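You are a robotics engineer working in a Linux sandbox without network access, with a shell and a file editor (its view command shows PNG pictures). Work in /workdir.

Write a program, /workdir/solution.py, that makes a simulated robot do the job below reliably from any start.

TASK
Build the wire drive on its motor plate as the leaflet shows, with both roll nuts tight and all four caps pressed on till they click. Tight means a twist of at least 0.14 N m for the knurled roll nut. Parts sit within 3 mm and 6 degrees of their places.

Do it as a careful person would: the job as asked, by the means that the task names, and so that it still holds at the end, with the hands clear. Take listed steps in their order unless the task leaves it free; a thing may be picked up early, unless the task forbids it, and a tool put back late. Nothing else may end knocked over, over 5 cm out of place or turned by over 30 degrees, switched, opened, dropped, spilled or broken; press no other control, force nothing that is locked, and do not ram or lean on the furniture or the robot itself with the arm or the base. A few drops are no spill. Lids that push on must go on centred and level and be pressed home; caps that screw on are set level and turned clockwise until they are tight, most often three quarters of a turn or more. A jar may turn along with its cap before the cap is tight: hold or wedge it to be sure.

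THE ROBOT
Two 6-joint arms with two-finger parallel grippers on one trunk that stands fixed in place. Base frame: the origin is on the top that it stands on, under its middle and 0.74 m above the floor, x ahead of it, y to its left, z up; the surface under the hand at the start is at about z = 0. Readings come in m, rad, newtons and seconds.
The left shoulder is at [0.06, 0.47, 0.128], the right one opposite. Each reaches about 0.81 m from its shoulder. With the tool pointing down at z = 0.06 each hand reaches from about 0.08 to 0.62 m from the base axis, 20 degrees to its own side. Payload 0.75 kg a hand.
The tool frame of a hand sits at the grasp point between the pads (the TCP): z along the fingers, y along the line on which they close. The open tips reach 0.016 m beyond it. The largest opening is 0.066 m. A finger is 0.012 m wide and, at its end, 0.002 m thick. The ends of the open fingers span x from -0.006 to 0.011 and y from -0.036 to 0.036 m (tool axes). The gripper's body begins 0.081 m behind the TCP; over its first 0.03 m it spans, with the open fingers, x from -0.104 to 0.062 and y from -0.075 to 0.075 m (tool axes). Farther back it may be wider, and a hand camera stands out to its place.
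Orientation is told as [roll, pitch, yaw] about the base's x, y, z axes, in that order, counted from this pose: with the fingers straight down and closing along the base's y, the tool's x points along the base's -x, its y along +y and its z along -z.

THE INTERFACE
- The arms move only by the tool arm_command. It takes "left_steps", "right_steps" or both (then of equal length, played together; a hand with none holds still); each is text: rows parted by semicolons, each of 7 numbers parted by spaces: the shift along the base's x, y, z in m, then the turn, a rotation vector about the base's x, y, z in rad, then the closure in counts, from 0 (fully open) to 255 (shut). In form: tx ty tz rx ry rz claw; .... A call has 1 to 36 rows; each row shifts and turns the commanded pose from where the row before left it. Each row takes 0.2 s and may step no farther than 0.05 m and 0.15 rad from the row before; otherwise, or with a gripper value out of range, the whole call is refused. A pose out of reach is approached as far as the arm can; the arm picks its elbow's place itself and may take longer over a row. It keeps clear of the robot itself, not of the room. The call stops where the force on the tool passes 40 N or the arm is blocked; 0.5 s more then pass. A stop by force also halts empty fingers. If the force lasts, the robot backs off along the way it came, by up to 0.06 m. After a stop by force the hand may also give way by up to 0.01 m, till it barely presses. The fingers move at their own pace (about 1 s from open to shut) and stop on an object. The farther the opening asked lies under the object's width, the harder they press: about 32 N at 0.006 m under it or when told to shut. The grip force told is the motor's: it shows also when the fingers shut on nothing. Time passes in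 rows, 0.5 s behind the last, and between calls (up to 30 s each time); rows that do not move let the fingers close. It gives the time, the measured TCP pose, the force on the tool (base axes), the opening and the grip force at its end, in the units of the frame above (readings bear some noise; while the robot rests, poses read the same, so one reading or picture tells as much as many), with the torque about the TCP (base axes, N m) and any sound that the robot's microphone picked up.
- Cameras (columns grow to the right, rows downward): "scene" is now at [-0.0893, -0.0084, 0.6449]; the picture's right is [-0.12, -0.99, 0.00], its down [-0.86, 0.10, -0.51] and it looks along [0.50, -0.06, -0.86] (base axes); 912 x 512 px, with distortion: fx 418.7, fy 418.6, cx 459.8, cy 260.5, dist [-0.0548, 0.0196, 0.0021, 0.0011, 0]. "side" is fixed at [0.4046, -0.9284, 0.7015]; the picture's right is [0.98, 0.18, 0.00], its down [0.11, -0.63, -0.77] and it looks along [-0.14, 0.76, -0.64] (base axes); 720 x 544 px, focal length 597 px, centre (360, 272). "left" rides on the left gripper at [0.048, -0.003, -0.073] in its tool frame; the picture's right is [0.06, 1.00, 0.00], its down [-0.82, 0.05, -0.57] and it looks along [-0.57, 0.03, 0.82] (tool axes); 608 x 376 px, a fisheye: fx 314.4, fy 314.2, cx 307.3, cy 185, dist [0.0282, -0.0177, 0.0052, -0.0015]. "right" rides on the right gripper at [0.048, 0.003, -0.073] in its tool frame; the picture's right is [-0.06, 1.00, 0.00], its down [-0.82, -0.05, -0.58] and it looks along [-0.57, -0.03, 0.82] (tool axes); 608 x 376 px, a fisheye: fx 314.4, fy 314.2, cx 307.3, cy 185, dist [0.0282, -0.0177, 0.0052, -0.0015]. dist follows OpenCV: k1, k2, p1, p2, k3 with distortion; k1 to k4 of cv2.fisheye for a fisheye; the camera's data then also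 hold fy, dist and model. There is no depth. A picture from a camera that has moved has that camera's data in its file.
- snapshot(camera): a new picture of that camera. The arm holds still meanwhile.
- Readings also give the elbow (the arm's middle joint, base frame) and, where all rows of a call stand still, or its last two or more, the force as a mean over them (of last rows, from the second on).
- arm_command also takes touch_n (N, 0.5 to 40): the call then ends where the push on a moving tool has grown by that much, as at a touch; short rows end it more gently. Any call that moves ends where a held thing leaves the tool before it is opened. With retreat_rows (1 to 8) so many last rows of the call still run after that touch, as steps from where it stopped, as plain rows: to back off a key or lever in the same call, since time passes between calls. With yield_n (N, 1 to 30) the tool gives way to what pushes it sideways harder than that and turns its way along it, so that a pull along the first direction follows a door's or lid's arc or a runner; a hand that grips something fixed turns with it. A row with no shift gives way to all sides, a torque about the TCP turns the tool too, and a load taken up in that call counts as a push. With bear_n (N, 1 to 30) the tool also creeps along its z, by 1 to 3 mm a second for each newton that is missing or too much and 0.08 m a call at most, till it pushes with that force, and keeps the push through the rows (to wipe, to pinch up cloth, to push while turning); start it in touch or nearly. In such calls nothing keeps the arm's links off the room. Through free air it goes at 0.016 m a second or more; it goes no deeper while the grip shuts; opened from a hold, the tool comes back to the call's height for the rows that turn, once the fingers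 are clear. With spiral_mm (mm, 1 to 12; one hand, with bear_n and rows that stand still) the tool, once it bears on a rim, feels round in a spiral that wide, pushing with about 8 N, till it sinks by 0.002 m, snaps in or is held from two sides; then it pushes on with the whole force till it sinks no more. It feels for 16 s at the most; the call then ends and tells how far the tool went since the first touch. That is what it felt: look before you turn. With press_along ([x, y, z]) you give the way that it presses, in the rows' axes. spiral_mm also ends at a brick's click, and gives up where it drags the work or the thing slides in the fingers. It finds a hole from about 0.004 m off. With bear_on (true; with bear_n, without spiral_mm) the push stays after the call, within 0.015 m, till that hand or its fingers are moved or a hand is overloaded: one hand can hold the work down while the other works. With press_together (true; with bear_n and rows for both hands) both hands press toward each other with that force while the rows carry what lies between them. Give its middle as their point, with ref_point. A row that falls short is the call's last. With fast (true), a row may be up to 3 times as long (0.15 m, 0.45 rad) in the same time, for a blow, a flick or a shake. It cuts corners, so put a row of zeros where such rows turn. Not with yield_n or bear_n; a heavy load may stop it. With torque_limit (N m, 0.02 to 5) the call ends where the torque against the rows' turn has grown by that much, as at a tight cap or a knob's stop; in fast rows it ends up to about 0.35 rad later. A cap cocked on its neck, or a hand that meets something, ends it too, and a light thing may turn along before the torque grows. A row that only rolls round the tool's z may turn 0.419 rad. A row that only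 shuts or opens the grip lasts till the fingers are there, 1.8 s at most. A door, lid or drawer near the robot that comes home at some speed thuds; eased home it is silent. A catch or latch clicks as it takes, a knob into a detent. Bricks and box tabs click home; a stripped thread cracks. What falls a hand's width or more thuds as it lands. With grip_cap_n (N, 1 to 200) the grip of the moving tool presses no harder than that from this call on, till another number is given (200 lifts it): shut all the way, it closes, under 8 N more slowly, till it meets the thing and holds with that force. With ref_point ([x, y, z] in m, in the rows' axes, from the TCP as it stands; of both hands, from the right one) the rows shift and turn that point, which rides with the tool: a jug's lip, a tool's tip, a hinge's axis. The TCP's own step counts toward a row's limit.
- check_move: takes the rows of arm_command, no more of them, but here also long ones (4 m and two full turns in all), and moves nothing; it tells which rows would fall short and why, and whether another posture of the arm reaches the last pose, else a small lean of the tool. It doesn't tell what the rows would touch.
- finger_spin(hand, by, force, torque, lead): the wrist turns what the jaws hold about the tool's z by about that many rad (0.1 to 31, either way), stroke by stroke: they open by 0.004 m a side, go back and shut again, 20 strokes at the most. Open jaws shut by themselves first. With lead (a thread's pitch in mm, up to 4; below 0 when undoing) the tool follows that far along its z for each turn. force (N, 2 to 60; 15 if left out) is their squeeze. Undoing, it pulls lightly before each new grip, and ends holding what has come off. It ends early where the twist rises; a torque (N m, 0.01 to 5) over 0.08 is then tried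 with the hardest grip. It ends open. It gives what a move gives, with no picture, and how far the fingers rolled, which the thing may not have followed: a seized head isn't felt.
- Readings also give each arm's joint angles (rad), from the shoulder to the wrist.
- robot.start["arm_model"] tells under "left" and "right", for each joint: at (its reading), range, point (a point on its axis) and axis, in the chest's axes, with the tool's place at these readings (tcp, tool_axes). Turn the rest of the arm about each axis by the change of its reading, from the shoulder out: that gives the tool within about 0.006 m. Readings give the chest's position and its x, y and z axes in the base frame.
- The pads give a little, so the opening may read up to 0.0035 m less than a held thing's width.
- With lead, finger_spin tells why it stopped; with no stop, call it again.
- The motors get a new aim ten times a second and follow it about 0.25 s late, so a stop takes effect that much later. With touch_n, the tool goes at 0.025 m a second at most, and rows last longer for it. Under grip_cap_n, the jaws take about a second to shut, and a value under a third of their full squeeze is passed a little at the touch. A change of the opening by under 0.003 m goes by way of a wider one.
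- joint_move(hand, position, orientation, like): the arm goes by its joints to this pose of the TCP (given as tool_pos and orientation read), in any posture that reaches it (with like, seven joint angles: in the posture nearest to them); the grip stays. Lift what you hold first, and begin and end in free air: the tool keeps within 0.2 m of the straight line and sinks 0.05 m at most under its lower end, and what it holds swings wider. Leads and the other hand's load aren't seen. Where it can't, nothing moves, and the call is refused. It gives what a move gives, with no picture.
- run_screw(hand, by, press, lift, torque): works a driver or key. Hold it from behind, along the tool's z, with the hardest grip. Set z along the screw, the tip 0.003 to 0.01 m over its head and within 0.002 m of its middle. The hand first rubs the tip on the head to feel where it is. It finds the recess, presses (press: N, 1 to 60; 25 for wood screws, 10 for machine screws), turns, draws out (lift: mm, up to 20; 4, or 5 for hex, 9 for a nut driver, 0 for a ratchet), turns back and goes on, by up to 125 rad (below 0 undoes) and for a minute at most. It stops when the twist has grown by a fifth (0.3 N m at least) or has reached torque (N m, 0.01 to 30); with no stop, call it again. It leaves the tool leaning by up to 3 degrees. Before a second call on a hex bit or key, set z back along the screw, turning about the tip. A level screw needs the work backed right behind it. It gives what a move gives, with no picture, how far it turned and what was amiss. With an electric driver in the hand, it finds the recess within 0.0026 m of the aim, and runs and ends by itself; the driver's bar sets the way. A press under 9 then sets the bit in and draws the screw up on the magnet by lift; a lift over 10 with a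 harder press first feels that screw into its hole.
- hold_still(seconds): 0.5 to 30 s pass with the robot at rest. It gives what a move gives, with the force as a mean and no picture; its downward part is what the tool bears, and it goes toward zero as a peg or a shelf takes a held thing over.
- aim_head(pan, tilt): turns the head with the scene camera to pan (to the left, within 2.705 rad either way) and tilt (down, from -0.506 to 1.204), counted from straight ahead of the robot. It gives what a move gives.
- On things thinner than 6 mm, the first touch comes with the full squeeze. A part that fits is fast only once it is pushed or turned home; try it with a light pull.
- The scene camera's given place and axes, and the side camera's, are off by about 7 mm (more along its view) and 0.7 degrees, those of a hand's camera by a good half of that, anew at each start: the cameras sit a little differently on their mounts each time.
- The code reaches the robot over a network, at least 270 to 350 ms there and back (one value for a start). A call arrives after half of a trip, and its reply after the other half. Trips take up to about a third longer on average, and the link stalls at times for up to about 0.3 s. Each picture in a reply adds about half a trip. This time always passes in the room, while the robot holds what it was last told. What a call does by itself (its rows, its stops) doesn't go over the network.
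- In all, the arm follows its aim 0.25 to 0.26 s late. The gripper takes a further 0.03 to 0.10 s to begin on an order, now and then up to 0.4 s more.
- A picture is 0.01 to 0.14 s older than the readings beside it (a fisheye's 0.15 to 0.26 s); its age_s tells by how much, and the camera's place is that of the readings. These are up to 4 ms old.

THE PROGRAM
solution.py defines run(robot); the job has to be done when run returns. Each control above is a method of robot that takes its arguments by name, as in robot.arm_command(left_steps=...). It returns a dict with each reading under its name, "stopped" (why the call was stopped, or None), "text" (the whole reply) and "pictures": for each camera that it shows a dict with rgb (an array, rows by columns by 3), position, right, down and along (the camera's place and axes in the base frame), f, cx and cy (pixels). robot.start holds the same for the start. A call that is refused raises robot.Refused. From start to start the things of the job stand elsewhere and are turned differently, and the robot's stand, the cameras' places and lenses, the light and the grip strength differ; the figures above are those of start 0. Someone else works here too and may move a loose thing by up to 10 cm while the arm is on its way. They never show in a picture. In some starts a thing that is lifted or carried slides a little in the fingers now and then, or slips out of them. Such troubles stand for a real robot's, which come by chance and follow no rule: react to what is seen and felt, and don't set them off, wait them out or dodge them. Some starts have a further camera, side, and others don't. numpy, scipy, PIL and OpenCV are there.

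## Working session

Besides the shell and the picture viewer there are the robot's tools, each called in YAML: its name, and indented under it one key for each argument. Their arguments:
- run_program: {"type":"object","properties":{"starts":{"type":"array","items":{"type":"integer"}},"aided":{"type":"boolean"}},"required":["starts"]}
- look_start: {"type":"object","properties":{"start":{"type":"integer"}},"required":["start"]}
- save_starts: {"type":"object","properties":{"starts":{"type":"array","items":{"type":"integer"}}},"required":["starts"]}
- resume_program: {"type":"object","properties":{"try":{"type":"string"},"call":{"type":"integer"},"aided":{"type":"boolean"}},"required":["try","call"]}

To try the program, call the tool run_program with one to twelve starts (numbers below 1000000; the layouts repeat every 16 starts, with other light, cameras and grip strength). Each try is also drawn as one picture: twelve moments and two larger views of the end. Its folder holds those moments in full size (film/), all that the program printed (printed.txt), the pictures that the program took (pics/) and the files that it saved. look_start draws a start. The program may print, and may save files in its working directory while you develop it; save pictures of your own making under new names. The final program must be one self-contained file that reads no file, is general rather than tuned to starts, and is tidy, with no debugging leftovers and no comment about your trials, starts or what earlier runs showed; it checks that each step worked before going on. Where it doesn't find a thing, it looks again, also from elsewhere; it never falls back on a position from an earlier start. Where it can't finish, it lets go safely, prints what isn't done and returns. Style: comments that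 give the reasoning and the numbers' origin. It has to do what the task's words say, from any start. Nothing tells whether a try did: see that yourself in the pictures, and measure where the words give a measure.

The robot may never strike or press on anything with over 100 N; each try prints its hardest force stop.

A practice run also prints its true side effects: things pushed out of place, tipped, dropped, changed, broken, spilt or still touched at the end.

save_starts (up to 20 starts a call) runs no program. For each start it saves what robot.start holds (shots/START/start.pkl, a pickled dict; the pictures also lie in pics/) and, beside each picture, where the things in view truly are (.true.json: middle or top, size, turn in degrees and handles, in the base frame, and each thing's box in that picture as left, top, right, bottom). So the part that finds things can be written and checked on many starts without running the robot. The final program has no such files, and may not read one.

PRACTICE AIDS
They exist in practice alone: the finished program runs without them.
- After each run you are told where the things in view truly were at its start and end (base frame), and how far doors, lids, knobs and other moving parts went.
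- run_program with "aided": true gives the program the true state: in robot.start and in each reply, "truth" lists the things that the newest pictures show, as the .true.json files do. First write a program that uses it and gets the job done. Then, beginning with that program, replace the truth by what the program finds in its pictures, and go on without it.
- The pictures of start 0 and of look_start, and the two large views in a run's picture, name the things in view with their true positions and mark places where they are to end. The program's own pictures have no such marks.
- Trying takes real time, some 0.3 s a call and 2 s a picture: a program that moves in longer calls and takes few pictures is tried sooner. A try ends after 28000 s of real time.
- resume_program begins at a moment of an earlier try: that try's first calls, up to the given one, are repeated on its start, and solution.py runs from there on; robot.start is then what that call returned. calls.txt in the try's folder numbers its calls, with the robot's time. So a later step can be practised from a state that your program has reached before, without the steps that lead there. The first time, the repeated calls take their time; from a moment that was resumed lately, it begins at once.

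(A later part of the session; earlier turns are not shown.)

run_program:
  starts: [141,135,136,137,138,139,144,145,147,149,158,159]
  aided: true

```text
start 141: the program ran to its end; ended at 2122 s after 1334 calls; force stops 0; side effects: none; picture: runs/027_start141/film.png
truly, at the start (base frame, m): motor pinion middle [0.294, 0.311, 0.012], turned 102.0 degrees; inlet guide middle [0.291, 0.355, 0.015], turned -176.0 degrees; middle guide middle [0.374, -0.134, 0.015], turned 118.0 degrees; outlet guide middle [0.587, -0.394, 0.015], turned 29.0 degrees; drive gear middle [0.189, 0.195, 0.011], turned 38.0 degrees; grooved feed roll middle [0.416, 0.297, 0.006], turned 19.0 degrees; pressure arm middle [0.578, 0.32, 0.015], turned -175.0 degrees; smooth pressure roll middle [0.418, 0.214, 0.006], turned -77.0 degrees; spring tensioner middle [0.329, 0.417, 0.011], turned -4.0 degrees; drive gear middle [0.111, -0.202, 0.011], turned 7.0 degrees; grooved feed roll middle [0.201, -0.187, 0.006], turned 154.0 degrees; pressure arm middle [0.409, -0.311, 0.015], turned -77.0 degrees; smooth pressure roll middle [0.219, -0.414, 0.006], turned -89.0 degrees; spring tensioner middle [0.355, -0.481, 0.011], turned -111.0 degrees; knurled roll nut middle [0.17, 0.352, 0.008], turned 36.0 degrees; pivot cap middle [0.386, 0.372, 0.007], turned -54.0 degrees
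truly, at the end (base frame, m): motor pinion middle [0.241, 0.0, 0.084], turned 89.0 degrees; inlet guide middle [0.275, 0.082, 0.085], turned -90.0 degrees; middle guide middle [0.275, 0.0, 0.085], turned 89.0 degrees; outlet guide middle [0.275, -0.082, 0.085], turned 90.0 degrees; drive gear middle [0.255, 0.04, 0.083], turned 39.0 degrees; grooved feed roll middle [0.255, 0.039, 0.088], turned -26.0 degrees; pressure arm middle [0.314, 0.05, 0.087], turned -90.0 degrees; smooth pressure roll middle [0.294, 0.039, 0.088], turned 14.0 degrees; spring tensioner middle [0.34, 0.084, 0.087], turned -90.0 degrees; drive gear middle [0.255, -0.04, 0.083], turned -10.0 degrees; grooved feed roll middle [0.255, -0.04, 0.088], turned 155.0 degrees; pressure arm middle [0.314, -0.05, 0.087], turned -91.0 degrees; smooth pressure roll middle [0.294, -0.039, 0.088], turned -118.0 degrees; spring tensioner middle [0.34, -0.084, 0.087], turned -90.0 degrees; knurled roll nut middle [0.255, 0.04, 0.102], turned 143.0 degrees; pivot cap middle [0.335, 0.02, 0.101], turned -100.0 degrees
t=2121 real=2255 cpu=291

start 135: the program ran to its end; ended at 1779 s after 898 calls; force stops 0; side effects: none; picture: runs/027_start135/film.png
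truly, at the start (base frame, m): motor pinion middle [0.424, 0.003, 0.012], turned -142.0 degrees; inlet guide middle [0.077, 0.227, 0.015], turned -156.0 degrees; middle guide middle [0.31, -0.481, 0.015], turned -132.0 degrees; outlet guide middle [0.52, -0.488, 0.015], turned -43.0 degrees; drive gear middle [0.242, 0.105, 0.011], turned 60.0 degrees; grooved feed roll middle [0.233, 0.324, 0.006], turned -163.0 degrees; pressure arm middle [0.433, 0.162, 0.015], turned -146.0 degrees; smooth pressure roll middle [0.358, 0.27, 0.006], turned 108.0 degrees; spring tensioner middle [0.402, 0.407, 0.011], turned 29.0 degrees; drive gear middle [0.143, -0.171, 0.011], turned -169.0 degrees; grooved feed roll middle [0.416, -0.096, 0.006], turned 130.0 degrees; pressure arm middle [0.221, -0.526, 0.015], turned 53.0 degrees; smooth pressure roll middle [0.257, -0.369, 0.006], turned -169.0 degrees; spring tensioner middle [0.344, -0.375, 0.011], turned 77.0 degrees; knurled roll nut middle [0.466, 0.275, 0.008], turned -143.0 degrees; pivot cap middle [0.2, 0.224, 0.007], turned 85.0 degrees
truly, at the end (base frame, m): motor pinion middle [0.241, -0.1, 0.084], turned 180.0 degrees; inlet guide middle [0.077, 0.227, 0.015], turned -156.0 degrees; middle guide middle [0.31, -0.481, 0.015], turned -132.0 degrees; outlet guide middle [0.42, -0.356, 0.006], turned -70.0 degrees; drive gear middle [0.255, -0.06, 0.083], turned 67.0 degrees; grooved feed roll middle [0.255, -0.06, 0.088], turned -178.0 degrees; pressure arm middle [0.433, 0.162, 0.015], turned -146.0 degrees; smooth pressure roll middle [0.358, 0.27, 0.006], turned 108.0 degrees; spring tensioner middle [0.402, 0.407, 0.011], turned 29.0 degrees; drive gear middle [0.255, -0.14, 0.083], turned 169.0 degrees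; grooved feed roll middle [0.256, -0.14, 0.088], turned -171.0 degrees; pressure arm middle [0.221, -0.526, 0.015], turned 53.0 degrees; smooth pressure roll middle [0.257, -0.369, 0.006], turned -169.0 degrees; spring tensioner middle [0.344, -0.375, 0.011], turned 77.0 degrees; knurled roll nut middle [0.255, -0.06, 0.102], turned -124.0 degrees; pivot cap middle [0.2, 0.224, 0.007], turned 85.0 degrees
t=1779 real=2117 cpu=402

start 136: the program ran to its end; ended at 2160 s after 1291 calls; force stops 0; side effects: none; picture: runs/027_start136/film.png
truly, at the start (base frame, m): motor pinion middle [0.54, 0.227, 0.012], turned 83.0 degrees; inlet guide middle [0.303, 0.369, 0.015], turned -116.0 degrees; middle guide middle [0.469, -0.338, 0.015], turned -8.0 degrees; outlet guide middle [0.123, -0.312, 0.015], turned 70.0 degrees; drive gear middle [0.231, 0.129, 0.011], turned -89.0 degrees; grooved feed roll middle [0.305, 0.127, 0.006], turned 65.0 degrees; pressure arm middle [0.457, 0.127, 0.015], turned -84.0 degrees; smooth pressure roll middle [0.478, 0.362, 0.006], turned 138.0 degrees; spring tensioner middle [0.356, 0.235, 0.011], turned 103.0 degrees; drive gear middle [0.205, -0.32, 0.011], turned -144.0 degrees; grooved feed roll middle [0.287, -0.222, 0.006], turned 14.0 degrees; pressure arm middle [0.557, -0.389, 0.015], turned -122.0 degrees; smooth pressure roll middle [0.473, -0.421, 0.006], turned -7.0 degrees; spring tensioner middle [0.436, -0.564, 0.011], turned -10.0 degrees; knurled roll nut middle [0.28, 0.281, 0.008], turned 6.0 degrees; pivot cap middle [0.477, 0.199, 0.007], turned -30.0 degrees
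truly, at the end (base frame, m): motor pinion middle [0.291, -0.05, 0.084], turned 90.0 degrees; inlet guide middle [0.325, 0.031, 0.085], turned -90.0 degrees; middle guide middle [0.325, -0.05, 0.085], turned 90.0 degrees; outlet guide middle [0.325, -0.132, 0.085], turned 90.0 degrees; drive gear middle [0.305, -0.01, 0.083], turned -86.0 degrees; grooved feed roll middle [0.305, -0.011, 0.088], turned 99.0 degrees; pressure arm middle [0.364, 0.0, 0.087], turned -90.0 degrees; smooth pressure roll middle [0.344, -0.01, 0.088], turned -56.0 degrees; spring tensioner middle [0.39, 0.034, 0.087], turned -90.0 degrees; drive gear middle [0.305, -0.09, 0.083], turned -121.0 degrees; grooved feed roll middle [0.305, -0.09, 0.088], turned -12.0 degrees; pressure arm middle [0.364, -0.1, 0.087], turned -90.0 degrees; smooth pressure roll middle [0.345, -0.09, 0.088], turned -36.0 degrees; spring tensioner middle [0.39, -0.135, 0.087], turned -90.0 degrees; knurled roll nut middle [0.305, -0.01, 0.102], turned 93.0 degrees; pivot cap middle [0.385, -0.03, 0.101], turned -52.0 degrees
t=2160 real=2619 cpu=385

start 137: the program ran to its end; ended at 2538 s after 1581 calls; force stops 0; side effects: none; picture: runs/027_start137/film.png
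truly, at the start (base frame, m): motor pinion middle [0.08, 0.121, 0.012], turned -144.0 degrees; inlet guide middle [0.186, 0.185, 0.015], turned 137.0 degrees; middle guide middle [0.389, -0.481, 0.015], turned -84.0 degrees; outlet guide middle [0.467, -0.434, 0.015], turned -69.0 degrees; drive gear middle [0.204, 0.259, 0.011], turned -116.0 degrees; grooved feed roll middle [0.37, 0.044, 0.006], turned -167.0 degrees; pressure arm middle [0.566, 0.17, 0.015], turned -80.0 degrees; smooth pressure roll middle [0.455, 0.094, 0.006], turned -97.0 degrees; spring tensioner middle [0.457, 0.295, 0.011], turned -117.0 degrees; drive gear middle [0.462, -0.093, 0.011], turned -81.0 degrees; grooved feed roll middle [0.464, -0.535, 0.006], turned -172.0 degrees; pressure arm middle [0.166, -0.282, 0.015], turned 97.0 degrees; smooth pressure roll middle [0.32, -0.338, 0.006], turned -139.0 degrees; spring tensioner middle [0.396, -0.359, 0.011], turned -173.0 degrees; knurled roll nut middle [0.252, -0.012, 0.008], turned -130.0 degrees; pivot cap middle [0.348, 0.206, 0.007], turned 130.0 degrees
truly, at the end (base frame, m): motor pinion middle [0.291, -0.15, 0.084], turned 179.0 degrees; inlet guide middle [0.325, -0.068, 0.085], turned -89.0 degrees; middle guide middle [0.325, -0.15, 0.085], turned 90.0 degrees; outlet guide middle [0.325, -0.232, 0.085], turned 90.0 degrees; drive gear middle [0.305, -0.11, 0.083], turned -143.0 degrees; grooved feed roll middle [0.305, -0.11, 0.088], turned 113.0 degrees; pressure arm middle [0.364, -0.1, 0.087], turned -90.0 degrees; smooth pressure roll middle [0.344, -0.11, 0.088], turned -158.0 degrees; spring tensioner middle [0.39, -0.067, 0.087], turned -90.0 degrees; drive gear middle [0.305, -0.19, 0.083], turned 129.0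 degrees; grooved feed roll middle [0.305, -0.19, 0.088], turned -97.0 degrees; pressure arm middle [0.364, -0.2, 0.087], turned -90.0 degrees; smooth pressure roll middle [0.345, -0.19, 0.088], turned 175.0 degrees; spring tensioner middle [0.39, -0.235, 0.087], turned -90.0 degrees; knurled roll nut middle [0.305, -0.11, 0.102], turned -78.0 degrees; pivot cap middle [0.385, -0.13, 0.101], turned 88.0 degrees
t=2538 real=2929 cpu=474

start 138: the program ran to its end; ended at 2208 s after 1346 calls; force stops 0; side effects: none; picture: runs/027_start138/film.png
truly, at the start (base frame, m): motor pinion middle [0.32, 0.283, 0.012], turned -104.0 degrees; inlet guide middle [0.27, 0.076, 0.015], turned -149.0 degrees; middle guide middle [0.354, -0.47, 0.015], turned -91.0 degrees; outlet guide middle [0.559, -0.377, 0.015], turned -15.0 degrees; drive gear middle [0.356, 0.141, 0.011], turned 169.0 degrees; grooved feed roll middle [0.178, 0.251, 0.006], turned 45.0 degrees; pressure arm middle [0.408, 0.257, 0.015], turned 161.0 degrees; smooth pressure roll middle [0.197, 0.064, 0.006], turned 86.0 degrees; spring tensioner middle [0.243, 0.406, 0.011], turned 93.0 degrees; drive gear middle [0.431, -0.398, 0.011], turned 94.0 degrees; grooved feed roll middle [0.313, -0.308, 0.006], turned -130.0 degrees; pressure arm middle [0.239, -0.565, 0.015], turned -103.0 degrees; smooth pressure roll middle [0.31, -0.432, 0.006], turned 92.0 degrees; spring tensioner middle [0.345, -0.538, 0.011], turned 133.0 degrees; knurled roll nut middle [0.415, -0.012, 0.008], turned 131.0 degrees; pivot cap middle [0.254, 0.336, 0.007], turned 68.0 degrees
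truly, at the end (base frame, m): motor pinion middle [0.241, -0.1, 0.084], turned -93.0 degrees; inlet guide middle [0.275, -0.018, 0.085], turned -90.0 degrees; middle guide middle [0.275, -0.1, 0.085], turned -90.0 degrees; outlet guide middle [0.275, -0.182, 0.085], turned 90.0 degrees; drive gear middle [0.255, -0.06, 0.083], turned 149.0 degrees; grooved feed roll middle [0.255, -0.061, 0.088], turned 57.0 degrees; pressure arm middle [0.315, -0.049, 0.087], turned -91.0 degrees; smooth pressure roll middle [0.294, -0.06, 0.088], turned -8.0 degrees; spring tensioner middle [0.34, -0.017, 0.087], turned -90.0 degrees; drive gear middle [0.255, -0.14, 0.083], turned 173.0 degrees; grooved feed roll middle [0.255, -0.14, 0.088], turned -100.0 degrees; pressure arm middle [0.315, -0.151, 0.087], turned -90.0 degrees; smooth pressure roll middle [0.295, -0.14, 0.088], turned 62.0 degrees; spring tensioner middle [0.34, -0.185, 0.087], turned -90.0 degrees; knurled roll nut middle [0.255, -0.06, 0.102], turned 126.0 degrees; pivot cap middle [0.335, -0.08, 0.101], turned 38.0 degrees
t=2208 real=2854 cpu=447

start 139: the program ran to its end; ended at 2225 s after 1402 calls; force stops 0; side effects: none; picture: runs/027_start139/film.png
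truly, at the start (base frame, m): motor pinion middle [0.52, 0.223, 0.012], turned 132.0 degrees; inlet guide middle [0.325, 0.345, 0.015], turned -20.0 degrees; middle guide middle [0.412, -0.299, 0.015], turned -10.0 degrees; outlet guide middle [0.23, -0.414, 0.015], turned 147.0 degrees; drive gear middle [0.177, 0.305, 0.011], turned -4.0 degrees; grooved feed roll middle [0.404, 0.33, 0.006], turned 107.0 degrees; pressure arm middle [0.416, 0.246, 0.015], turned -94.0 degrees; smooth pressure roll middle [0.481, -0.187, 0.006], turned -68.0 degrees; spring tensioner middle [0.457, 0.13, 0.011], turned -166.0 degrees; drive gear middle [0.448, -0.375, 0.011], turned 86.0 degrees; grooved feed roll middle [0.097, -0.29, 0.006], turned 23.0 degrees; pressure arm middle [0.19, -0.038, 0.015], turned 101.0 degrees; smooth pressure roll middle [0.279, -0.284, 0.006], turned -114.0 degrees; spring tensioner middle [0.571, -0.521, 0.011], turned 12.0 degrees; knurled roll nut middle [0.291, 0.258, 0.008], turned 72.0 degrees; pivot cap middle [0.355, 0.143, 0.007], turned -13.0 degrees
truly, at the end (base frame, m): motor pinion middle [0.291, -0.05, 0.084], turned 180.0 degrees; inlet guide middle [0.325, 0.031, 0.085], turned -90.0 degrees; middle guide middle [0.325, -0.05, 0.085], turned -89.0 degrees; outlet guide middle [0.325, -0.132, 0.085], turned 91.0 degrees; drive gear middle [0.305, -0.01, 0.083], turned -16.0 degrees; grooved feed roll middle [0.305, -0.011, 0.088], turned 121.0 degrees; pressure arm middle [0.365, 0.0, 0.087], turned -90.0 degrees; smooth pressure roll middle [0.345, -0.01, 0.088], turned 159.0 degrees; spring tensioner middle [0.391, 0.034, 0.087], turned -90.0 degrees; drive gear middle [0.305, -0.09, 0.083], turned 129.0 degrees;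 grooved feed roll middle [0.305, -0.09, 0.088], turned -70.0 degrees; pressure arm middle [0.364, -0.101, 0.087], turned -90.0 degrees; smooth pressure roll middle [0.344, -0.09, 0.088], turned -172.0 degrees; spring tensioner middle [0.39, -0.134, 0.087], turned -90.0 degrees; knurled roll nut middle [0.305, -0.01, 0.102], turned 152.0 degrees; pivot cap middle [0.385, -0.03, 0.101], turned -25.0 degrees
t=2225 real=2836 cpu=418

start 144: the program ran to its end; ended at 2419 s after 1460 calls; force stops 0; side effects: none; picture: runs/027_start144/film.png
truly, at the start (base frame, m): motor pinion middle [0.103, 0.097, 0.012], turned -104.0 degrees; inlet guide middle [0.116, 0.222, 0.015], turned -121.0 degrees; middle guide middle [0.196, -0.221, 0.015], turned -36.0 degrees; outlet guide middle [0.118, -0.34, 0.015], turned 168.0 degrees; drive gear middle [0.555, 0.208, 0.011], turned 159.0 degrees; grooved feed roll middle [0.474, 0.191, 0.006], turned 82.0 degrees; pressure arm middle [0.413, -0.024, 0.015], turned 78.0 degrees; smooth pressure roll middle [0.422, 0.395, 0.006], turned -24.0 degrees; spring tensioner middle [0.365, 0.125, 0.011], turned -171.0 degrees; drive gear middle [0.327, -0.486, 0.011], turned 146.0 degrees; grooved feed roll middle [0.229, -0.53, 0.006], turned 15.0 degrees; pressure arm middle [0.387, -0.286, 0.015], turned 37.0 degrees; smooth pressure roll middle [0.427, -0.104, 0.006], turned -177.0 degrees; spring tensioner middle [0.238, -0.334, 0.011], turned -103.0 degrees; knurled roll nut middle [0.404, 0.313, 0.008], turned 161.0 degrees; pivot cap middle [0.274, 0.233, 0.007], turned 142.0 degrees
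truly, at the end (base frame, m): motor pinion middle [0.241, -0.1, 0.084], turned -89.0 degrees; inlet guide middle [0.275, -0.018, 0.085], turned -90.0 degrees; middle guide middle [0.275, -0.1, 0.085], turned 90.0 degrees; outlet guide middle [0.275, -0.182, 0.085], turned 90.0 degrees; drive gear middle [0.255, -0.06, 0.083], turned -143.0 degrees; grooved feed roll middle [0.255, -0.061, 0.088], turned 20.0 degrees; pressure arm middle [0.314, -0.05, 0.087], turned -89.0 degrees; smooth pressure roll middle [0.294, -0.061, 0.088], turned 156.0 degrees; spring tensioner middle [0.34, -0.017, 0.087], turned -90.0 degrees; drive gear middle [0.255, -0.14, 0.083], turned -135.0 degrees; grooved feed roll middle [0.255, -0.14, 0.088], turned 89.0 degrees; pressure arm middle [0.315, -0.151, 0.087], turned -90.0 degrees; smooth pressure roll middle [0.295, -0.14, 0.088], turned 78.0 degrees; spring tensioner middle [0.341, -0.185, 0.087], turned -90.0 degrees; knurled roll nut middle [0.255, -0.06, 0.102], turned -176.0 degrees; pivot cap middle [0.335, -0.08, 0.101], turned 134.0 degrees
t=2419 real=2866 cpu=441

start 145: the program ran to its end; ended at 2318 s after 1463 calls; force stops 0; side effects: none; picture: runs/027_start145/film.png
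truly, at the start (base frame, m): motor pinion middle [0.467, 0.242, 0.012], turned -180.0 degrees; inlet guide middle [0.619, 0.55, 0.015], turned -148.0 degrees; middle guide middle [0.217, -0.033, 0.015], turned 5.0 degrees; outlet guide middle [0.142, -0.087, 0.015], turned 29.0 degrees; drive gear middle [0.162, 0.586, 0.011], turned 32.0 degrees; grooved feed roll middle [0.29, 0.493, 0.006], turned 59.0 degrees; pressure arm middle [0.431, 0.38, 0.015], turned 118.0 degrees; smooth pressure roll middle [0.455, 0.466, 0.006], turned -178.0 degrees; spring tensioner middle [0.329, 0.381, 0.011], turned -102.0 degrees; drive gear middle [0.373, -0.328, 0.011], turned -97.0 degrees; grooved feed roll middle [0.099, -0.181, 0.006], turned -5.0 degrees; pressure arm middle [0.456, -0.071, 0.015], turned -63.0 degrees; smooth pressure roll middle [0.473, -0.244, 0.006], turned -35.0 degrees; spring tensioner middle [0.282, -0.03, 0.011], turned -126.0 degrees; knurled roll nut middle [0.576, 0.443, 0.008], turned -34.0 degrees; pivot cap middle [0.288, 0.321, 0.007], turned 173.0 degrees
truly, at the end (base frame, m): motor pinion middle [0.291, 0.15, 0.084], turned -90.0 degrees; inlet guide middle [0.325, 0.232, 0.085], turned -90.0 degrees; middle guide middle [0.325, 0.15, 0.085], turned -90.0 degrees; outlet guide middle [0.325, 0.068, 0.085], turned 91.0 degrees; drive gear middle [0.305, 0.19, 0.083], turned -17.0 degrees; grooved feed roll middle [0.305, 0.189, 0.088], turned -1.0 degrees; pressure arm middle [0.364, 0.2, 0.087], turned -90.0 degrees; smooth pressure roll middle [0.345, 0.19, 0.088], turned -163.0 degrees; spring tensioner middle [0.39, 0.234, 0.087], turned -90.0 degrees; drive gear middle [0.305, 0.11, 0.083], turned -39.0 degrees; grooved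 feed roll middle [0.305, 0.11, 0.088], turned 28.0 degrees; pressure arm middle [0.364, 0.099, 0.087], turned -89.0 degrees; smooth pressure roll middle [0.344, 0.109, 0.088], turned 106.0 degrees; spring tensioner middle [0.39, 0.066, 0.087], turned -90.0 degrees; knurled roll nut middle [0.305, 0.19, 0.102], turned -65.0 degrees; pivot cap middle [0.385, 0.17, 0.101], turned 62.0 degrees
t=2318 real=2861 cpu=433

start 147: the program ran to its end; ended at 2362 s after 1438 calls; force stops 0; side effects: none; picture: runs/027_start147/film.png
truly, at the start (base frame, m): motor pinion middle [0.129, 0.27, 0.012], turned 59.0 degrees; inlet guide middle [0.272, 0.199, 0.015], turned 85.0 degrees; middle guide middle [0.516, -0.351, 0.015], turned 158.0 degrees; outlet guide middle [0.304, -0.331, 0.015], turned 40.0 degrees; drive gear middle [0.351, 0.158, 0.011], turned -48.0 degrees; grooved feed roll middle [0.48, 0.481, 0.006], turned 61.0 degrees; pressure arm middle [0.406, 0.268, 0.015], turned 94.0 degrees; smooth pressure roll middle [0.182, 0.378, 0.006], turned 75.0 degrees; spring tensioner middle [0.319, 0.443, 0.011], turned 0.0 degrees; drive gear middle [0.402, -0.112, 0.011], turned -37.0 degrees; grooved feed roll middle [0.139, -0.045, 0.006], turned 46.0 degrees; pressure arm middle [0.434, -0.27, 0.015], turned -30.0 degrees; smooth pressure roll middle [0.417, 0.039, 0.006], turned 121.0 degrees; spring tensioner middle [0.13, -0.306, 0.011], turned 174.0 degrees; knurled roll nut middle [0.216, 0.252, 0.008], turned 29.0 degrees; pivot cap middle [0.444, 0.387, 0.007], turned -63.0 degrees
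truly, at the end (base frame, m): motor pinion middle [0.241, 0.0, 0.084], turned 0.0 degrees; inlet guide middle [0.275, 0.082, 0.085], turned -91.0 degrees; middle guide middle [0.275, 0.0, 0.085], turned -90.0 degrees; outlet guide middle [0.275, -0.082, 0.085], turned 90.0 degrees; drive gear middle [0.255, 0.04, 0.083], turned -73.0 degrees; grooved feed roll middle [0.255, 0.04, 0.088], turned -6.0 degrees; pressure arm middle [0.314, 0.05, 0.087], turned -89.0 degrees; smooth pressure roll middle [0.294, 0.039, 0.088], turned 137.0 degrees; spring tensioner middle [0.339, 0.084, 0.087], turned -90.0 degrees; drive gear middle [0.255, -0.04, 0.083], turned -135.0 degrees; grooved feed roll middle [0.255, -0.04, 0.088], turned 30.0 degrees; pressure arm middle [0.314, -0.05, 0.087], turned -91.0 degrees; smooth pressure roll middle [0.294, -0.04, 0.088], turned -70.0 degrees; spring tensioner middle [0.341, -0.084, 0.087], turned -90.0 degrees; knurled roll nut middle [0.255, 0.04, 0.102], turned 134.0 degrees; pivot cap middle [0.335, 0.02, 0.101], turned -110.0 degrees
t=2362 real=2872 cpu=463

start 149: the program ran to its end; ended at 2177 s after 1324 calls; force stops 0; side effects: none; picture: runs/027_start149/film.png
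truly, at the start (base frame, m): motor pinion middle [0.364, 0.237, 0.012], turned 153.0 degrees; inlet guide middle [0.142, 0.192, 0.015], turned 76.0 degrees; middle guide middle [0.284, -0.455, 0.015], turned 90.0 degrees; outlet guide middle [-0.021, -0.306, 0.015], turned -48.0 degrees; drive gear middle [0.076, 0.118, 0.011], turned 173.0 degrees; grooved feed roll middle [0.215, 0.099, 0.006], turned 131.0 degrees; pressure arm middle [0.32, -0.105, 0.015], turned -93.0 degrees; smooth pressure roll middle [0.392, 0.164, 0.006], turned 137.0 degrees; spring tensioner middle [0.291, 0.327, 0.011], turned 152.0 degrees; drive gear middle [0.209, -0.392, 0.011], turned -157.0 degrees; grooved feed roll middle [-0.05, -0.202, 0.006], turned -40.0 degrees; pressure arm middle [0.319, -0.25, 0.015], turned 86.0 degrees; smooth pressure roll middle [0.435, -0.423, 0.006], turned -157.0 degrees; spring tensioner middle [0.181, -0.632, 0.011], turned -13.0 degrees; knurled roll nut middle [0.33, 0.081, 0.008], turned -11.0 degrees; pivot cap middle [0.189, 0.231, 0.007], turned -39.0 degrees
truly, at the end (base frame, m): motor pinion middle [0.141, -0.15, 0.084], turned 90.0 degrees; inlet guide middle [0.175, -0.068, 0.085], turned -91.0 degrees; middle guide middle [0.175, -0.15, 0.085], turned 90.0 degrees; outlet guide middle [0.175, -0.232, 0.085], turned 90.0 degrees; drive gear middle [0.155, -0.11, 0.083], turned 148.0 degrees; grooved feed roll middle [0.155, -0.11, 0.088], turned 145.0 degrees; pressure arm middle [0.214, -0.1, 0.087], turned -89.0 degrees; smooth pressure roll middle [0.194, -0.111, 0.088], turned 4.0 degrees; spring tensioner middle [0.24, -0.066, 0.087], turned -90.0 degrees; drive gear middle [0.155, -0.19, 0.083], turned -108.0 degrees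; grooved feed roll middle [0.155, -0.189, 0.088], turned -73.0 degrees; pressure arm middle [0.215, -0.201, 0.087], turned -90.0 degrees; smooth pressure roll middle [0.195, -0.19, 0.088], turned -172.0 degrees; spring tensioner middle [0.24, -0.234, 0.087], turned -90.0 degrees; knurled roll nut middle [0.155, -0.11, 0.102], turned 142.0 degrees; pivot cap middle [0.235, -0.13, 0.101], turned -62.0 degrees
t=2177 real=2703 cpu=395

start 158: the program ran to its end; ended at 2234 s after 1331 calls; force stops 0; side effects: none; picture: runs/027_start158/film.png
truly, at the start (base frame, m): motor pinion middle [0.157, 0.247, 0.012], turned 18.0 degrees; inlet guide middle [0.305, 0.352, 0.015], turned -86.0 degrees; middle guide middle [0.201, -0.301, 0.015], turned 100.0 degrees; outlet guide middle [0.122, -0.18, 0.015], turned 15.0 degrees; drive gear middle [0.21, 0.102, 0.011], turned -59.0 degrees; grooved feed roll middle [0.57, 0.249, 0.006], turned -55.0 degrees; pressure arm middle [0.416, 0.139, 0.015], turned 59.0 degrees; smooth pressure roll middle [0.385, 0.239, 0.006], turned 106.0 degrees; spring tensioner middle [0.449, 0.298, 0.011], turned -88.0 degrees; drive gear middle [0.458, -0.088, 0.011], turned -180.0 degrees; grooved feed roll middle [0.318, -0.292, 0.006], turned 2.0 degrees; pressure arm middle [0.203, -0.174, 0.015], turned -178.0 degrees; smooth pressure roll middle [0.652, -0.369, 0.006], turned -179.0 degrees; spring tensioner middle [0.324, -0.495, 0.011], turned 2.0 degrees; knurled roll nut middle [0.192, 0.317, 0.008], turned -53.0 degrees; pivot cap middle [0.425, 0.369, 0.007], turned -168.0 degrees
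truly, at the end (base frame, m): motor pinion middle [0.291, -0.05, 0.084], turned 90.0 degrees; inlet guide middle [0.325, 0.032, 0.085], turned -89.0 degrees; middle guide middle [0.325, -0.05, 0.085], turned 89.0 degrees; outlet guide middle [0.325, -0.132, 0.085], turned 90.0 degrees; drive gear middle [0.305, -0.01, 0.083], turned -59.0 degrees; grooved feed roll middle [0.305, -0.011, 0.088], turned -175.0 degrees; pressure arm middle [0.364, 0.0, 0.087], turned -89.0 degrees; smooth pressure roll middle [0.344, -0.011, 0.088], turned 121.0 degrees; spring tensioner middle [0.389, 0.034, 0.087], turned -90.0 degrees; drive gear middle [0.305, -0.09, 0.083], turned 73.0 degrees; grooved feed roll middle [0.305, -0.09, 0.088], turned -44.0 degrees; pressure arm middle [0.365, -0.101, 0.087], turned -90.0 degrees; smooth pressure roll middle [0.344, -0.091, 0.088], turned -1.0 degrees; spring tensioner middle [0.391, -0.134, 0.087], turned -90.0 degrees; knurled roll nut middle [0.305, -0.01, 0.102], turned 46.0 degrees; pivot cap middle [0.385, -0.03, 0.101], turned 167.0 degrees
t=2234 real=2681 cpu=400

start 159: the program ran to its end; ended at 1928 s after 1230 calls; force stops 0; side effects: none; picture: runs/027_start159/film.png
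truly, at the start (base frame, m): motor pinion middle [0.413, 0.401, 0.012], turned 167.0 degrees; inlet guide middle [0.562, 0.317, 0.015], turned -31.0 degrees; middle guide middle [0.497, -0.25, 0.015], turned -2.0 degrees; outlet guide middle [0.517, -0.334, 0.015], turned -15.0 degrees; drive gear middle [0.279, 0.445, 0.011], turned 119.0 degrees; grooved feed roll middle [0.553, 0.473, 0.006], turned 158.0 degrees; pressure arm middle [0.314, 0.236, 0.015], turned -37.0 degrees; smooth pressure roll middle [0.311, 0.322, 0.006], turned -94.0 degrees; spring tensioner middle [0.448, 0.503, 0.011], turned 129.0 degrees; drive gear middle [0.23, -0.242, 0.011], turned -16.0 degrees; grooved feed roll middle [0.111, -0.068, 0.006], turned -122.0 degrees; pressure arm middle [0.399, -0.388, 0.015], turned 157.0 degrees; smooth pressure roll middle [0.108, -0.3, 0.006], turned -177.0 degrees; spring tensioner middle [0.323, -0.168, 0.011], turned 133.0 degrees; knurled roll nut middle [0.431, 0.234, 0.008], turned -151.0 degrees; pivot cap middle [0.225, 0.343, 0.007], turned 154.0 degrees
truly, at the end (base frame, m): motor pinion middle [0.291, 0.05, 0.084], turned 90.0 degrees; inlet guide middle [0.325, 0.132, 0.085], turned -90.0 degrees; middle guide middle [0.325, 0.05, 0.085], turned 90.0 degrees; outlet guide middle [0.325, -0.032, 0.085], turned 90.0 degrees; drive gear middle [0.305, 0.09, 0.083], turned 65.0 degrees; grooved feed roll middle [0.305, 0.089, 0.088], turned 125.0 degrees; pressure arm middle [0.365, 0.101, 0.087], turned -91.0 degrees; smooth pressure roll middle [0.344, 0.09, 0.088], turned -49.0 degrees; spring tensioner middle [0.391, 0.134, 0.087], turned -90.0 degrees; drive gear middle [0.305, 0.01, 0.083], turned 16.0 degrees; grooved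 feed roll middle [0.305, 0.009, 0.088], turned 178.0 degrees; pressure arm middle [0.365, -0.001, 0.087], turned -90.0 degrees; smooth pressure roll middle [0.345, 0.01, 0.088], turned -87.0 degrees; spring tensioner middle [0.39, -0.034, 0.087], turned -90.0 degrees; knurled roll nut middle [0.305, 0.09, 0.102], turned -27.0 degrees; pivot cap middle [0.385, 0.07, 0.101], turned 155.0 degrees
t=1928 real=2080 cpu=260
```

```bash
cd /workdir; for d in runs/027_*; do echo "== $d"; grep -E '!!|DROP|ON PLATE|Trace|seated spring' -A0 $d/full.txt | grep -v -E "borne|^--|is built" | cut -c1-150 | awk '{k=$0; sub(/^\[[0-9]+\]/,"",k); if(k==p){n++}else{if(n)print "   x"n+1; n=0; print}; p=k}' | head -14; grep -A1 'seated spring' $d/full.txt | grep TRUE | awk '{printf "%s %s %s | ", $1,$3,$5}'; echo; done
```

```text
== runs/027_start135
[109] !! Setback: the motor pinion lies otherwise than it seemed
[124] !! Setback: the motor pinion is not what the fingers closed on
[762] !! Setback: the right arm stopped: stopped in row 7 (right hand): the held thing left the tool; the commanded pose is now the measured one
[764]    DROP from [ 0.511 -0.486  0.171] outlet guide
[816] !! Setback: the right arm stopped: stopped in row 11 (right hand): the held thing left the tool; the commanded pose is now the measured one
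[818]    DROP from [ 0.358 -0.26   0.131] outlet guide
[824] !! Setback: no hand can get at the outlet guide
   x18
[896] !! Can't finish: 20 attempts in a row went wrong
[896] !! Not fitted: outlet guide, middle guide, inlet guide, yellow pressure arm, orange pressure arm, pivot cap, pivot cap, pressure roll, pressure 

== runs/027_start136
[1145]     see seated spring tensioner 0.79 175 [ 0.2  0.5 -0.8 -1.3 15.6  9. ]
[1162] !! MISPLACE [0.0022 0.     0.    ]
[1181]     see seated spring tensioner 0.36 167 [  2.    0.3  -0.3 -11.   47.3  -4.9]
[1184]     see seated spring tensioner 0.34 196 [ 0.6 -0.2 -2.   6.1 16.7 12. ]
[1184] !! Setback: the spring tensioner is not on its seat
[1225] ON PLATE spring tensioner 0.72 [0.392 0.032 0.088] tilt 13 12 [([0.394, 0.034, 0.09], 13), ([0.39, -0.135, 0.087], 6)] t=2031 real=2510 cpu=376
[1289]     see seated spring tensioner 0.70 170 [  0.1  -0.4  -0.7   4.7 -11.3  15.4]
[1145] [0.39, 0.087] | [1181] [0.394, 0.09] | [1184] [0.394, 0.09] | [1289] [0.39, 0.087] | 
== runs/027_start137
[369] !! Setback: the feed roll lies otherwise than it seemed
   x2
[1402]     see seated spring tensioner 0.73 158 [ 0.5 -0.5  0.3 16.8 -2.8  3.4]
[1450] !! MISPLACE [0.0028 0.     0.    ]
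[1468]     see seated spring tensioner 0.27 189 [ 0.8 -0.1  4.   1.7 25.2 14.9]
[1471]     see seated spring tensioner 0.28 196 [  1.4  -0.9   1.3  14.6  16.1 -35.1]
[1471] !! Setback: the spring tensioner is not on its seat
[1513] ON PLATE spring tensioner 0.69 [ 0.393 -0.066  0.088] tilt 14 12 [([0.394, -0.066, 0.09], 13), ([0.39, -0.235, 0.087], 7)] t=2414 real=2855 cpu
[1579]     see seated spring tensioner 0.70 164 [  0.2   0.4  -1.   -3.6   2.8 -13.4]
[1402] [0.39, 0.087] | [1468] [0.394, 0.09] | [1471] [0.394, 0.09] | [1579] [0.39, 0.087] | 
== runs/027_start138
[128] !! Setback: the motor pinion lies otherwise than it seemed
[1198]     see seated spring tensioner 0.64 174 [  0.2  -0.4   0.   13.9 -13.5  17.5]
[1217] !! MISPLACE [0.0022 0.     0.    ]
[1240]     see seated spring tensioner 0.39 166 [  1.8  -0.   -0.7  -3.5  51.  -27.3]
[1241]     see seated spring tensioner 0.40 165 [  1.9  -0.   -0.6  -4.7  51.2 -26.1]
[1241] !! Setback: the spring tensioner is not on its seat
[1282] ON PLATE spring tensioner 0.68 [ 0.344 -0.02   0.089] tilt 13 12 [([0.343, -0.016, 0.09], 13), ([0.34, -0.185, 0.087], 8)] t=2086 real=2769 cpu
[1344]     see seated spring tensioner 0.69 178 [  0.3   0.3  -0.9  -2.1  -1.2 -15.3]
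[1198] [0.34, 0.087] | [1240] [0.343, 0.09] | [1241] [0.343, 0.09] | [1344] [0.34, 0.087] | 
== runs/027_start139
[272] !! Setback: the feed roll has tipped in the fingers
[1245]     see seated spring tensioner 0.79 175 [ 0.1  0.6 -0.7 -2.  20.2  8.6]
[1264] !! MISPLACE [0.0022 0.     0.    ]
[1286]     see seated spring tensioner 0.42 165 [  2.1   0.3   0.2 -11.3  52.  -15.2]
[1289]     see seated spring tensioner 0.43 190 [ 0.8 -0.4 -1.5 14.2 28.3 15. ]
[1289] !! Setback: the spring tensioner is not on its seat
[1330] ON PLATE spring tensioner 0.72 [0.392 0.043 0.088] tilt 13 12 [([0.393, 0.034, 0.09], 12), ([0.39, -0.134, 0.087], 4)] t=2093 real=2733 cpu=409
[1400]     see seated spring tensioner 0.69 173 [ 1.1 -0.3 -0.7  0.6  7.3  3.5]
[1245] [0.39, 0.087] | [1286] [0.393, 0.09] | [1289] [0.393, 0.09] | [1400] [0.391, 0.087] | 
== runs/027_start141
[287] !! Setback: the feed roll is not between the fingers
[339] !! Setback: the right arm would come too near the robot's body
[342] !! Setback: the right arm stopped: out of reach
[347] !! Setback: the right arm would come too near the robot's body
   x2
[1253]     see seated spring tensioner 0.75 168 [  0.5   0.5  -0.8  -4.8  -0.1 -16.3]
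[1270] !! MISPLACE [-0.0025  0.      0.    ]
[1294]     see seated spring tensioner 0.70 188 [ -1.8  -0.3   8.8   1.  -33.2  75.6]
[1297]     see seated spring tensioner 0.74 211 [ -1.8   1.3   6.9 -26.7  -5.  -38.5]
[1297] !! Setback: the spring tensioner is stuck 7 mm over its seat
[1332]     see seated spring tensioner 0.73 170 [  0.   -0.5  -0.9   2.2 -10.4  30.3]
[1253] [0.34, 0.087] | [1294] [0.337, 0.096] | [1297] [0.337, 0.096] | [1332] [0.34, 0.087] | 
== runs/027_start144
[1308]     see seated spring tensioner 0.66 172 [ 0.6 -0.3  0.2 12.4 -0.5  0.4]
[1325] !! MISPLACE [0.0028 0.     0.    ]
[1353]     see seated spring tensioner 0.28 164 [ -0.5   0.1  -1.1  -6.4 -13.3  44.4]
[1354]     see seated spring tensioner 0.26 164 [ -0.6   0.1  -3.   -0.6 -23.6   1.7]
[1354] !! Setback: the spring tensioner is not on its seat
[1395] ON PLATE spring tensioner 0.70 [ 0.347 -0.015  0.088] tilt 14 12 [([0.344, -0.016, 0.09], 13), ([0.341, -0.185, 0.087], 7)] t=2296 real=2793 cp
[1458]     see seated spring tensioner 0.70 178 [  0.1   0.4  -0.8  -4.4  -6.3 -21.2]
[1308] [0.341, 0.087] | [1353] [0.344, 0.09] | [1354] [0.344, 0.09] | [1458] [0.34, 0.087] | 
== runs/027_start145
[1070] !! Setback: the left arm stopped: stopped in row 8 (left hand): the held thing left the tool; the commanded pose is now the measured one
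[1072]    DROP from [0.239 0.011 0.113] pressure roll
[1084] !! Setback: the pressure roll is not between the fingers
[1312]     see seated spring tensioner 0.72 165 [ -0.1  -0.6  -0.5  24.1 -14.4  11.7]
[1327] !! MISPLACE [0.0022 0.     0.    ]
[1351]     see seated spring tensioner 0.30 173 [ 1.6  0.2 -2.  -4.9 51.8 19.5]
[1354]     see seated spring tensioner 0.32 166 [ -1.2  -0.1  -0.8   1.2 -16.2  63.8]
[1354] !! Setback: the spring tensioner is not on its seat
[1393] ON PLATE spring tensioner 0.74 [0.394 0.237 0.089] tilt 13 12 [([0.393, 0.234, 0.09], 13), ([0.39, 0.066, 0.087], 3)] t=2197 real=2769 cpu=423
[1461]     see seated spring tensioner 0.75 158 [  0.4   0.7  -0.3 -21.2 -10.4  -9.9]
[1312] [0.39, 0.087] | [1351] [0.393, 0.09] | [1354] [0.393, 0.09] | [1461] [0.39, 0.087] | 
== runs/027_start147
[215] !! Setback: the drive gear is not between the fingers
[233] !! Setback: the left arm stopped: stopped (left hand): the held thing left the tool; the commanded pose is now the measured one
[235]    DROP from [0.386 0.197 0.049] drive gear
[338] !! Setback: the left arm stopped: stopped in row 8 (left hand): the held thing left the tool; the commanded pose is now the measured one
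[340]    DROP from [0.482 0.444 0.167] feed roll
[768] !! Setback: the right arm stopped: stopped in row 7 (right hand): the held thing left the tool; the commanded pose is now the measured one
[770]    DROP from [ 0.31  -0.2    0.123] outlet guide
[1282]     see seated spring tensioner 0.74 174 [  1.    0.5  -1.1  -5.3  -0.8 -19.9]
[1299] !! MISPLACE [-0.0018  0.      0.    ]
[1325]     see seated spring tensioner 0.62 174 [ -0.2  -0.4  -0.5  10.1 -20.    7.5]
[1328]     see seated spring tensioner 0.58 203 [ -0.    0.8  -0.4 -22.1   1.4  20.2]
[1328] !! Setback: the spring tensioner is not on its seat
[1372] ON PLATE spring tensioner 0.70 [0.335 0.084 0.085] tilt 6 12 [([0.339, 0.084, 0.087], 21), ([0.341, -0.084, 0.087], 6)] t=2240 real=2804 cpu=45
[1436]     see seated spring tensioner 0.68 175 [ -0.4  -0.4  -0.7   2.5 -22.   29. ]
[1282] [0.341, 0.087] | [1325] [0.339, 0.087] | [1328] [0.339, 0.087] | [1436] [0.339, 0.087] | 
== runs/027_start149
[87] !! Setback: the motor pinion lies otherwise than it seemed
   x2
[1174]     see seated spring tensioner 0.70 164 [ 0.1 -0.4 -0.3 10.2 -0.8  0.3]
[1191] !! MISPLACE [-0.0025  0.      0.    ]
[1212]     see seated spring tensioner 0.46 168 [  -0.6   -0.2    4.8    1.6  -31.4 -164.4]
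[1215]     see seated spring tensioner 0.54 201 [  -1.4   -0.     4.8    0.1  -50.7 -117.3]
[1215] !! Setback: the spring tensioner is not on its seat
[1256] ON PLATE spring tensioner 0.69 [ 0.246 -0.067  0.09 ] tilt 12 12 [([0.238, -0.066, 0.091], 12), ([0.24, -0.234, 0.087], 7)] t=2048 real=2584 cp
[1322]     see seated spring tensioner 0.74 160 [  0.2   0.7  -0.5 -14.8  -9.1 -15.1]
[1174] [0.24, 0.087] | [1212] [0.238, 0.091] | [1215] [0.238, 0.091] | [1322] [0.24, 0.087] | 
== runs/027_start158
[112] !! Setback: the motor pinion lies otherwise than it seemed
[251] !! Setback: the feed roll is not between the fingers
[1172]     see seated spring tensioner 0.74 172 [ 0.4  0.6 -0.5 -4.7 23.1  9.5]
[1189] !! MISPLACE [-0.0018  0.      0.    ]
[1208]     see seated spring tensioner 0.38 162 [ -1.5  -0.1   0.1   1.5 -36.6  15.5]
[1211]     see seated spring tensioner 0.35 193 [ -0.6   0.2   1.7  -3.6 -14.8 -48.7]
[1211] !! Setback: the spring tensioner is not on its seat
[1252] ON PLATE spring tensioner 0.70 [0.39  0.03  0.089] tilt 12 12 [([0.388, 0.034, 0.091], 12), ([0.391, -0.134, 0.087], 9)] t=2090 real=2556 cpu=3
[1329]     see seated spring tensioner 0.67 168 [-0.1 -0.3 -0.9  3.1 -9.8 16. ]
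[1172] [0.391, 0.087] | [1208] [0.388, 0.091] | [1211] [0.388, 0.091] | [1329] [0.389, 0.087] | 
== runs/027_start159
[129] !! Setback: the drive gear lies otherwise than it seemed
   x2
[261] !! Setback: the feed roll has tipped in the fingers
[1150]     see seated spring tensioner 0.72 165 [  0.5   0.7  -0.9  -8.1   1.9 -13. ]
[1167] !! MISPLACE [-0.0025  0.      0.    ]
[1187]     see seated spring tensioner 0.78 191 [-1.1 -0.9  8.1  9.  11.5 34.2]
[1190]     see seated spring tensioner 0.75 187 [-1.1 -0.   9.3 -6.1 15.8 21.8]
[1190] !! Setback: the spring tensioner is stuck 9 mm over its seat
[1228]     see seated spring tensioner 0.71 169 [  0.8  -0.3  -0.4   1.8  18.2 -21.2]
[1150] [0.39, 0.087] | [1187] [0.389, 0.096] | [1190] [0.389, 0.096] | [1228] [0.391, 0.087] | 
```

```bash
cd /workdir && grep -A60 '## outlet' runs/027_start135/full.txt | grep -v "see plate" | cut -c1-160 | head -60
```

```text
[745] ## outlet guide [ 0.513 -0.484]  right cost 0.7 lean 0 final t=1327 real=1527 cpu=192
[749]     see outlet guide 0.86 92 [-0.   0.1 -0.9  0.3  1.  -0.9]
[755]     see outlet guide 0.90 88 [-0.2 -0.3 -0.3  4.7 -0.9 -5.5]
[757]   at grip [-0.8 -0.4  0.5]
[758]   gripped 10.9 off [ 0.5 -0.9  1.2  4.9  4.4  1.7] [-1.4  0.3  5.1]
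[759]     see held outlet guide 0.76 88 
[759]     moved in hand 3 [ 0.3  0.1  0.   0.  -0.  -0.6]
[762]       ~ arm_command stopped in row 7 (right hand): the held thing left the tool; the commanded pose is now the measured one
[762] !! Setback: the right arm stopped: stopped in row 7 (right hand): the held thing left the tool; the commanded pose is now the measured one
[764]    DROP from [ 0.511 -0.486  0.171] outlet guide
[767] found outlet guide [ 0.52  -0.479] 0.65  TILT 90 []
[767] glimpse [ 0.515 -0.49   0.   ] 13
[767] ## outlet guide [ 0.519 -0.479] TILT 90 -> 20 right cost 6.8 lean 70 [ 0.47  -0.429] t=1364 real=1558 cpu=199
[770]     see outlet guide 0.88 97 [-0.7 -0.3 -0.3 -2.1  5.2  0.7]
[776]     see outlet guide 0.85 85 [ 0.9 -0.   0.4  1.9  9.2 -0.3]
[778]   at grip [-2.  -1.  -0.2]
[780]   at grip [ 0.4 -0.2  0.8]
[781]   gripped 17.0 off [ 0.1 -0.2  1.8  7.6 -2.9  1.1] [-1.3  0.   3.3]
[782]     see held outlet guide 0.83 73 
[782]     moved in hand 4 [ 0.5  0.1  0.  -0.  -0.  -0.2]
[787]     see held outlet guide 0.76 0.88 71 
[787]     true held [ 0.  2. -1.] tilt 20
[793]   lower [ 5.6  1.8 -0.3 -0.3] [ 3.5 -0.9  8.9]
[800] found outlet guide [ 0.464 -0.432] 0.63   []
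[800] glimpse [ 0.467 -0.421  0.   ] 13
[800] ## outlet guide [ 0.464 -0.432]  right cost 1.2 lean 0 final t=1416 real=1605 cpu=208
[803]     see outlet guide 0.66 100 [0.9 0.1 0.4 1.7 2.4 7. ]
[809]     see outlet guide 0.79 96 [ 0.3  0.2  1.   0.5 -3.5 -9.4]
[811]   at grip [ 0.3 -0.5  0.8]
[812]   gripped 11.1 off [-1.1 -0.7  2.2  1.1 -1.1 -0.6] [-2.9  0.6  1.2]
[813]     see held outlet guide 0.70 97 
[813]     moved in hand 4 [-0.2  0.4 -0.   0.  -0.   1. ]
[816]       ~ arm_command stopped in row 11 (right hand): the held thing left the tool; the commanded pose is now the measured one
[816] !! Setback: the right arm stopped: stopped in row 11 (right hand): the held thing left the tool; the commanded pose is now the measured one
[818]    DROP from [ 0.358 -0.26   0.131] outlet guide
[821] found pivot cap [ 0.405 -0.303] 0.37   ['roll cap 0.74']
[821] glimpse [ 0.36  -0.248  0.   ] 12
[824] found outlet guide [ 0.402 -0.354] 0.50  TILT 90 []
[824] found roll cap [ 0.407 -0.302] 0.65   ['pivot cap 0.37']
[824] !! Setback: no hand can get at the outlet guide
[827] glimpse [ 0.419 -0.357  0.   ] 12
[830] found outlet guide [ 0.402 -0.355] 0.61  TILT 90 []
[830] glimpse [ 0.418 -0.349  0.008] 13
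[830] !! Setback: no hand can get at the outlet guide
[833] found outlet guide [ 0.402 -0.355] 0.48  TILT 90 []
[833] glimpse [ 0.419 -0.357  0.   ] 13
[833] !! Setback: no hand can get at the outlet guide
[836] found outlet guide [ 0.403 -0.354] 0.54  TILT 90 []
[836] glimpse [ 0.418 -0.357  0.   ] 13
[836] !! Setback: no hand can get at the outlet guide
[839] found outlet guide [ 0.402 -0.354] 0.53  TILT 90 []
[839] glimpse [ 0.419 -0.357  0.   ] 13
[839] !! Setback: no hand can get at the outlet guide
[842] glimpse [ 0.419 -0.357  0.   ] 12
[845] glimpse [ 0.419 -0.349  0.008] 12
[848] survey right 12
[851] found outlet guide [ 0.402 -0.354] 0.50 cut TILT 90 []
[851] !! Setback: no hand can get at the outlet guide
[854] glimpse [ 0.418 -0.357  0.   ] 12
[857] found outlet guide [ 0.402 -0.354] 0.54  TILT 90 []
```

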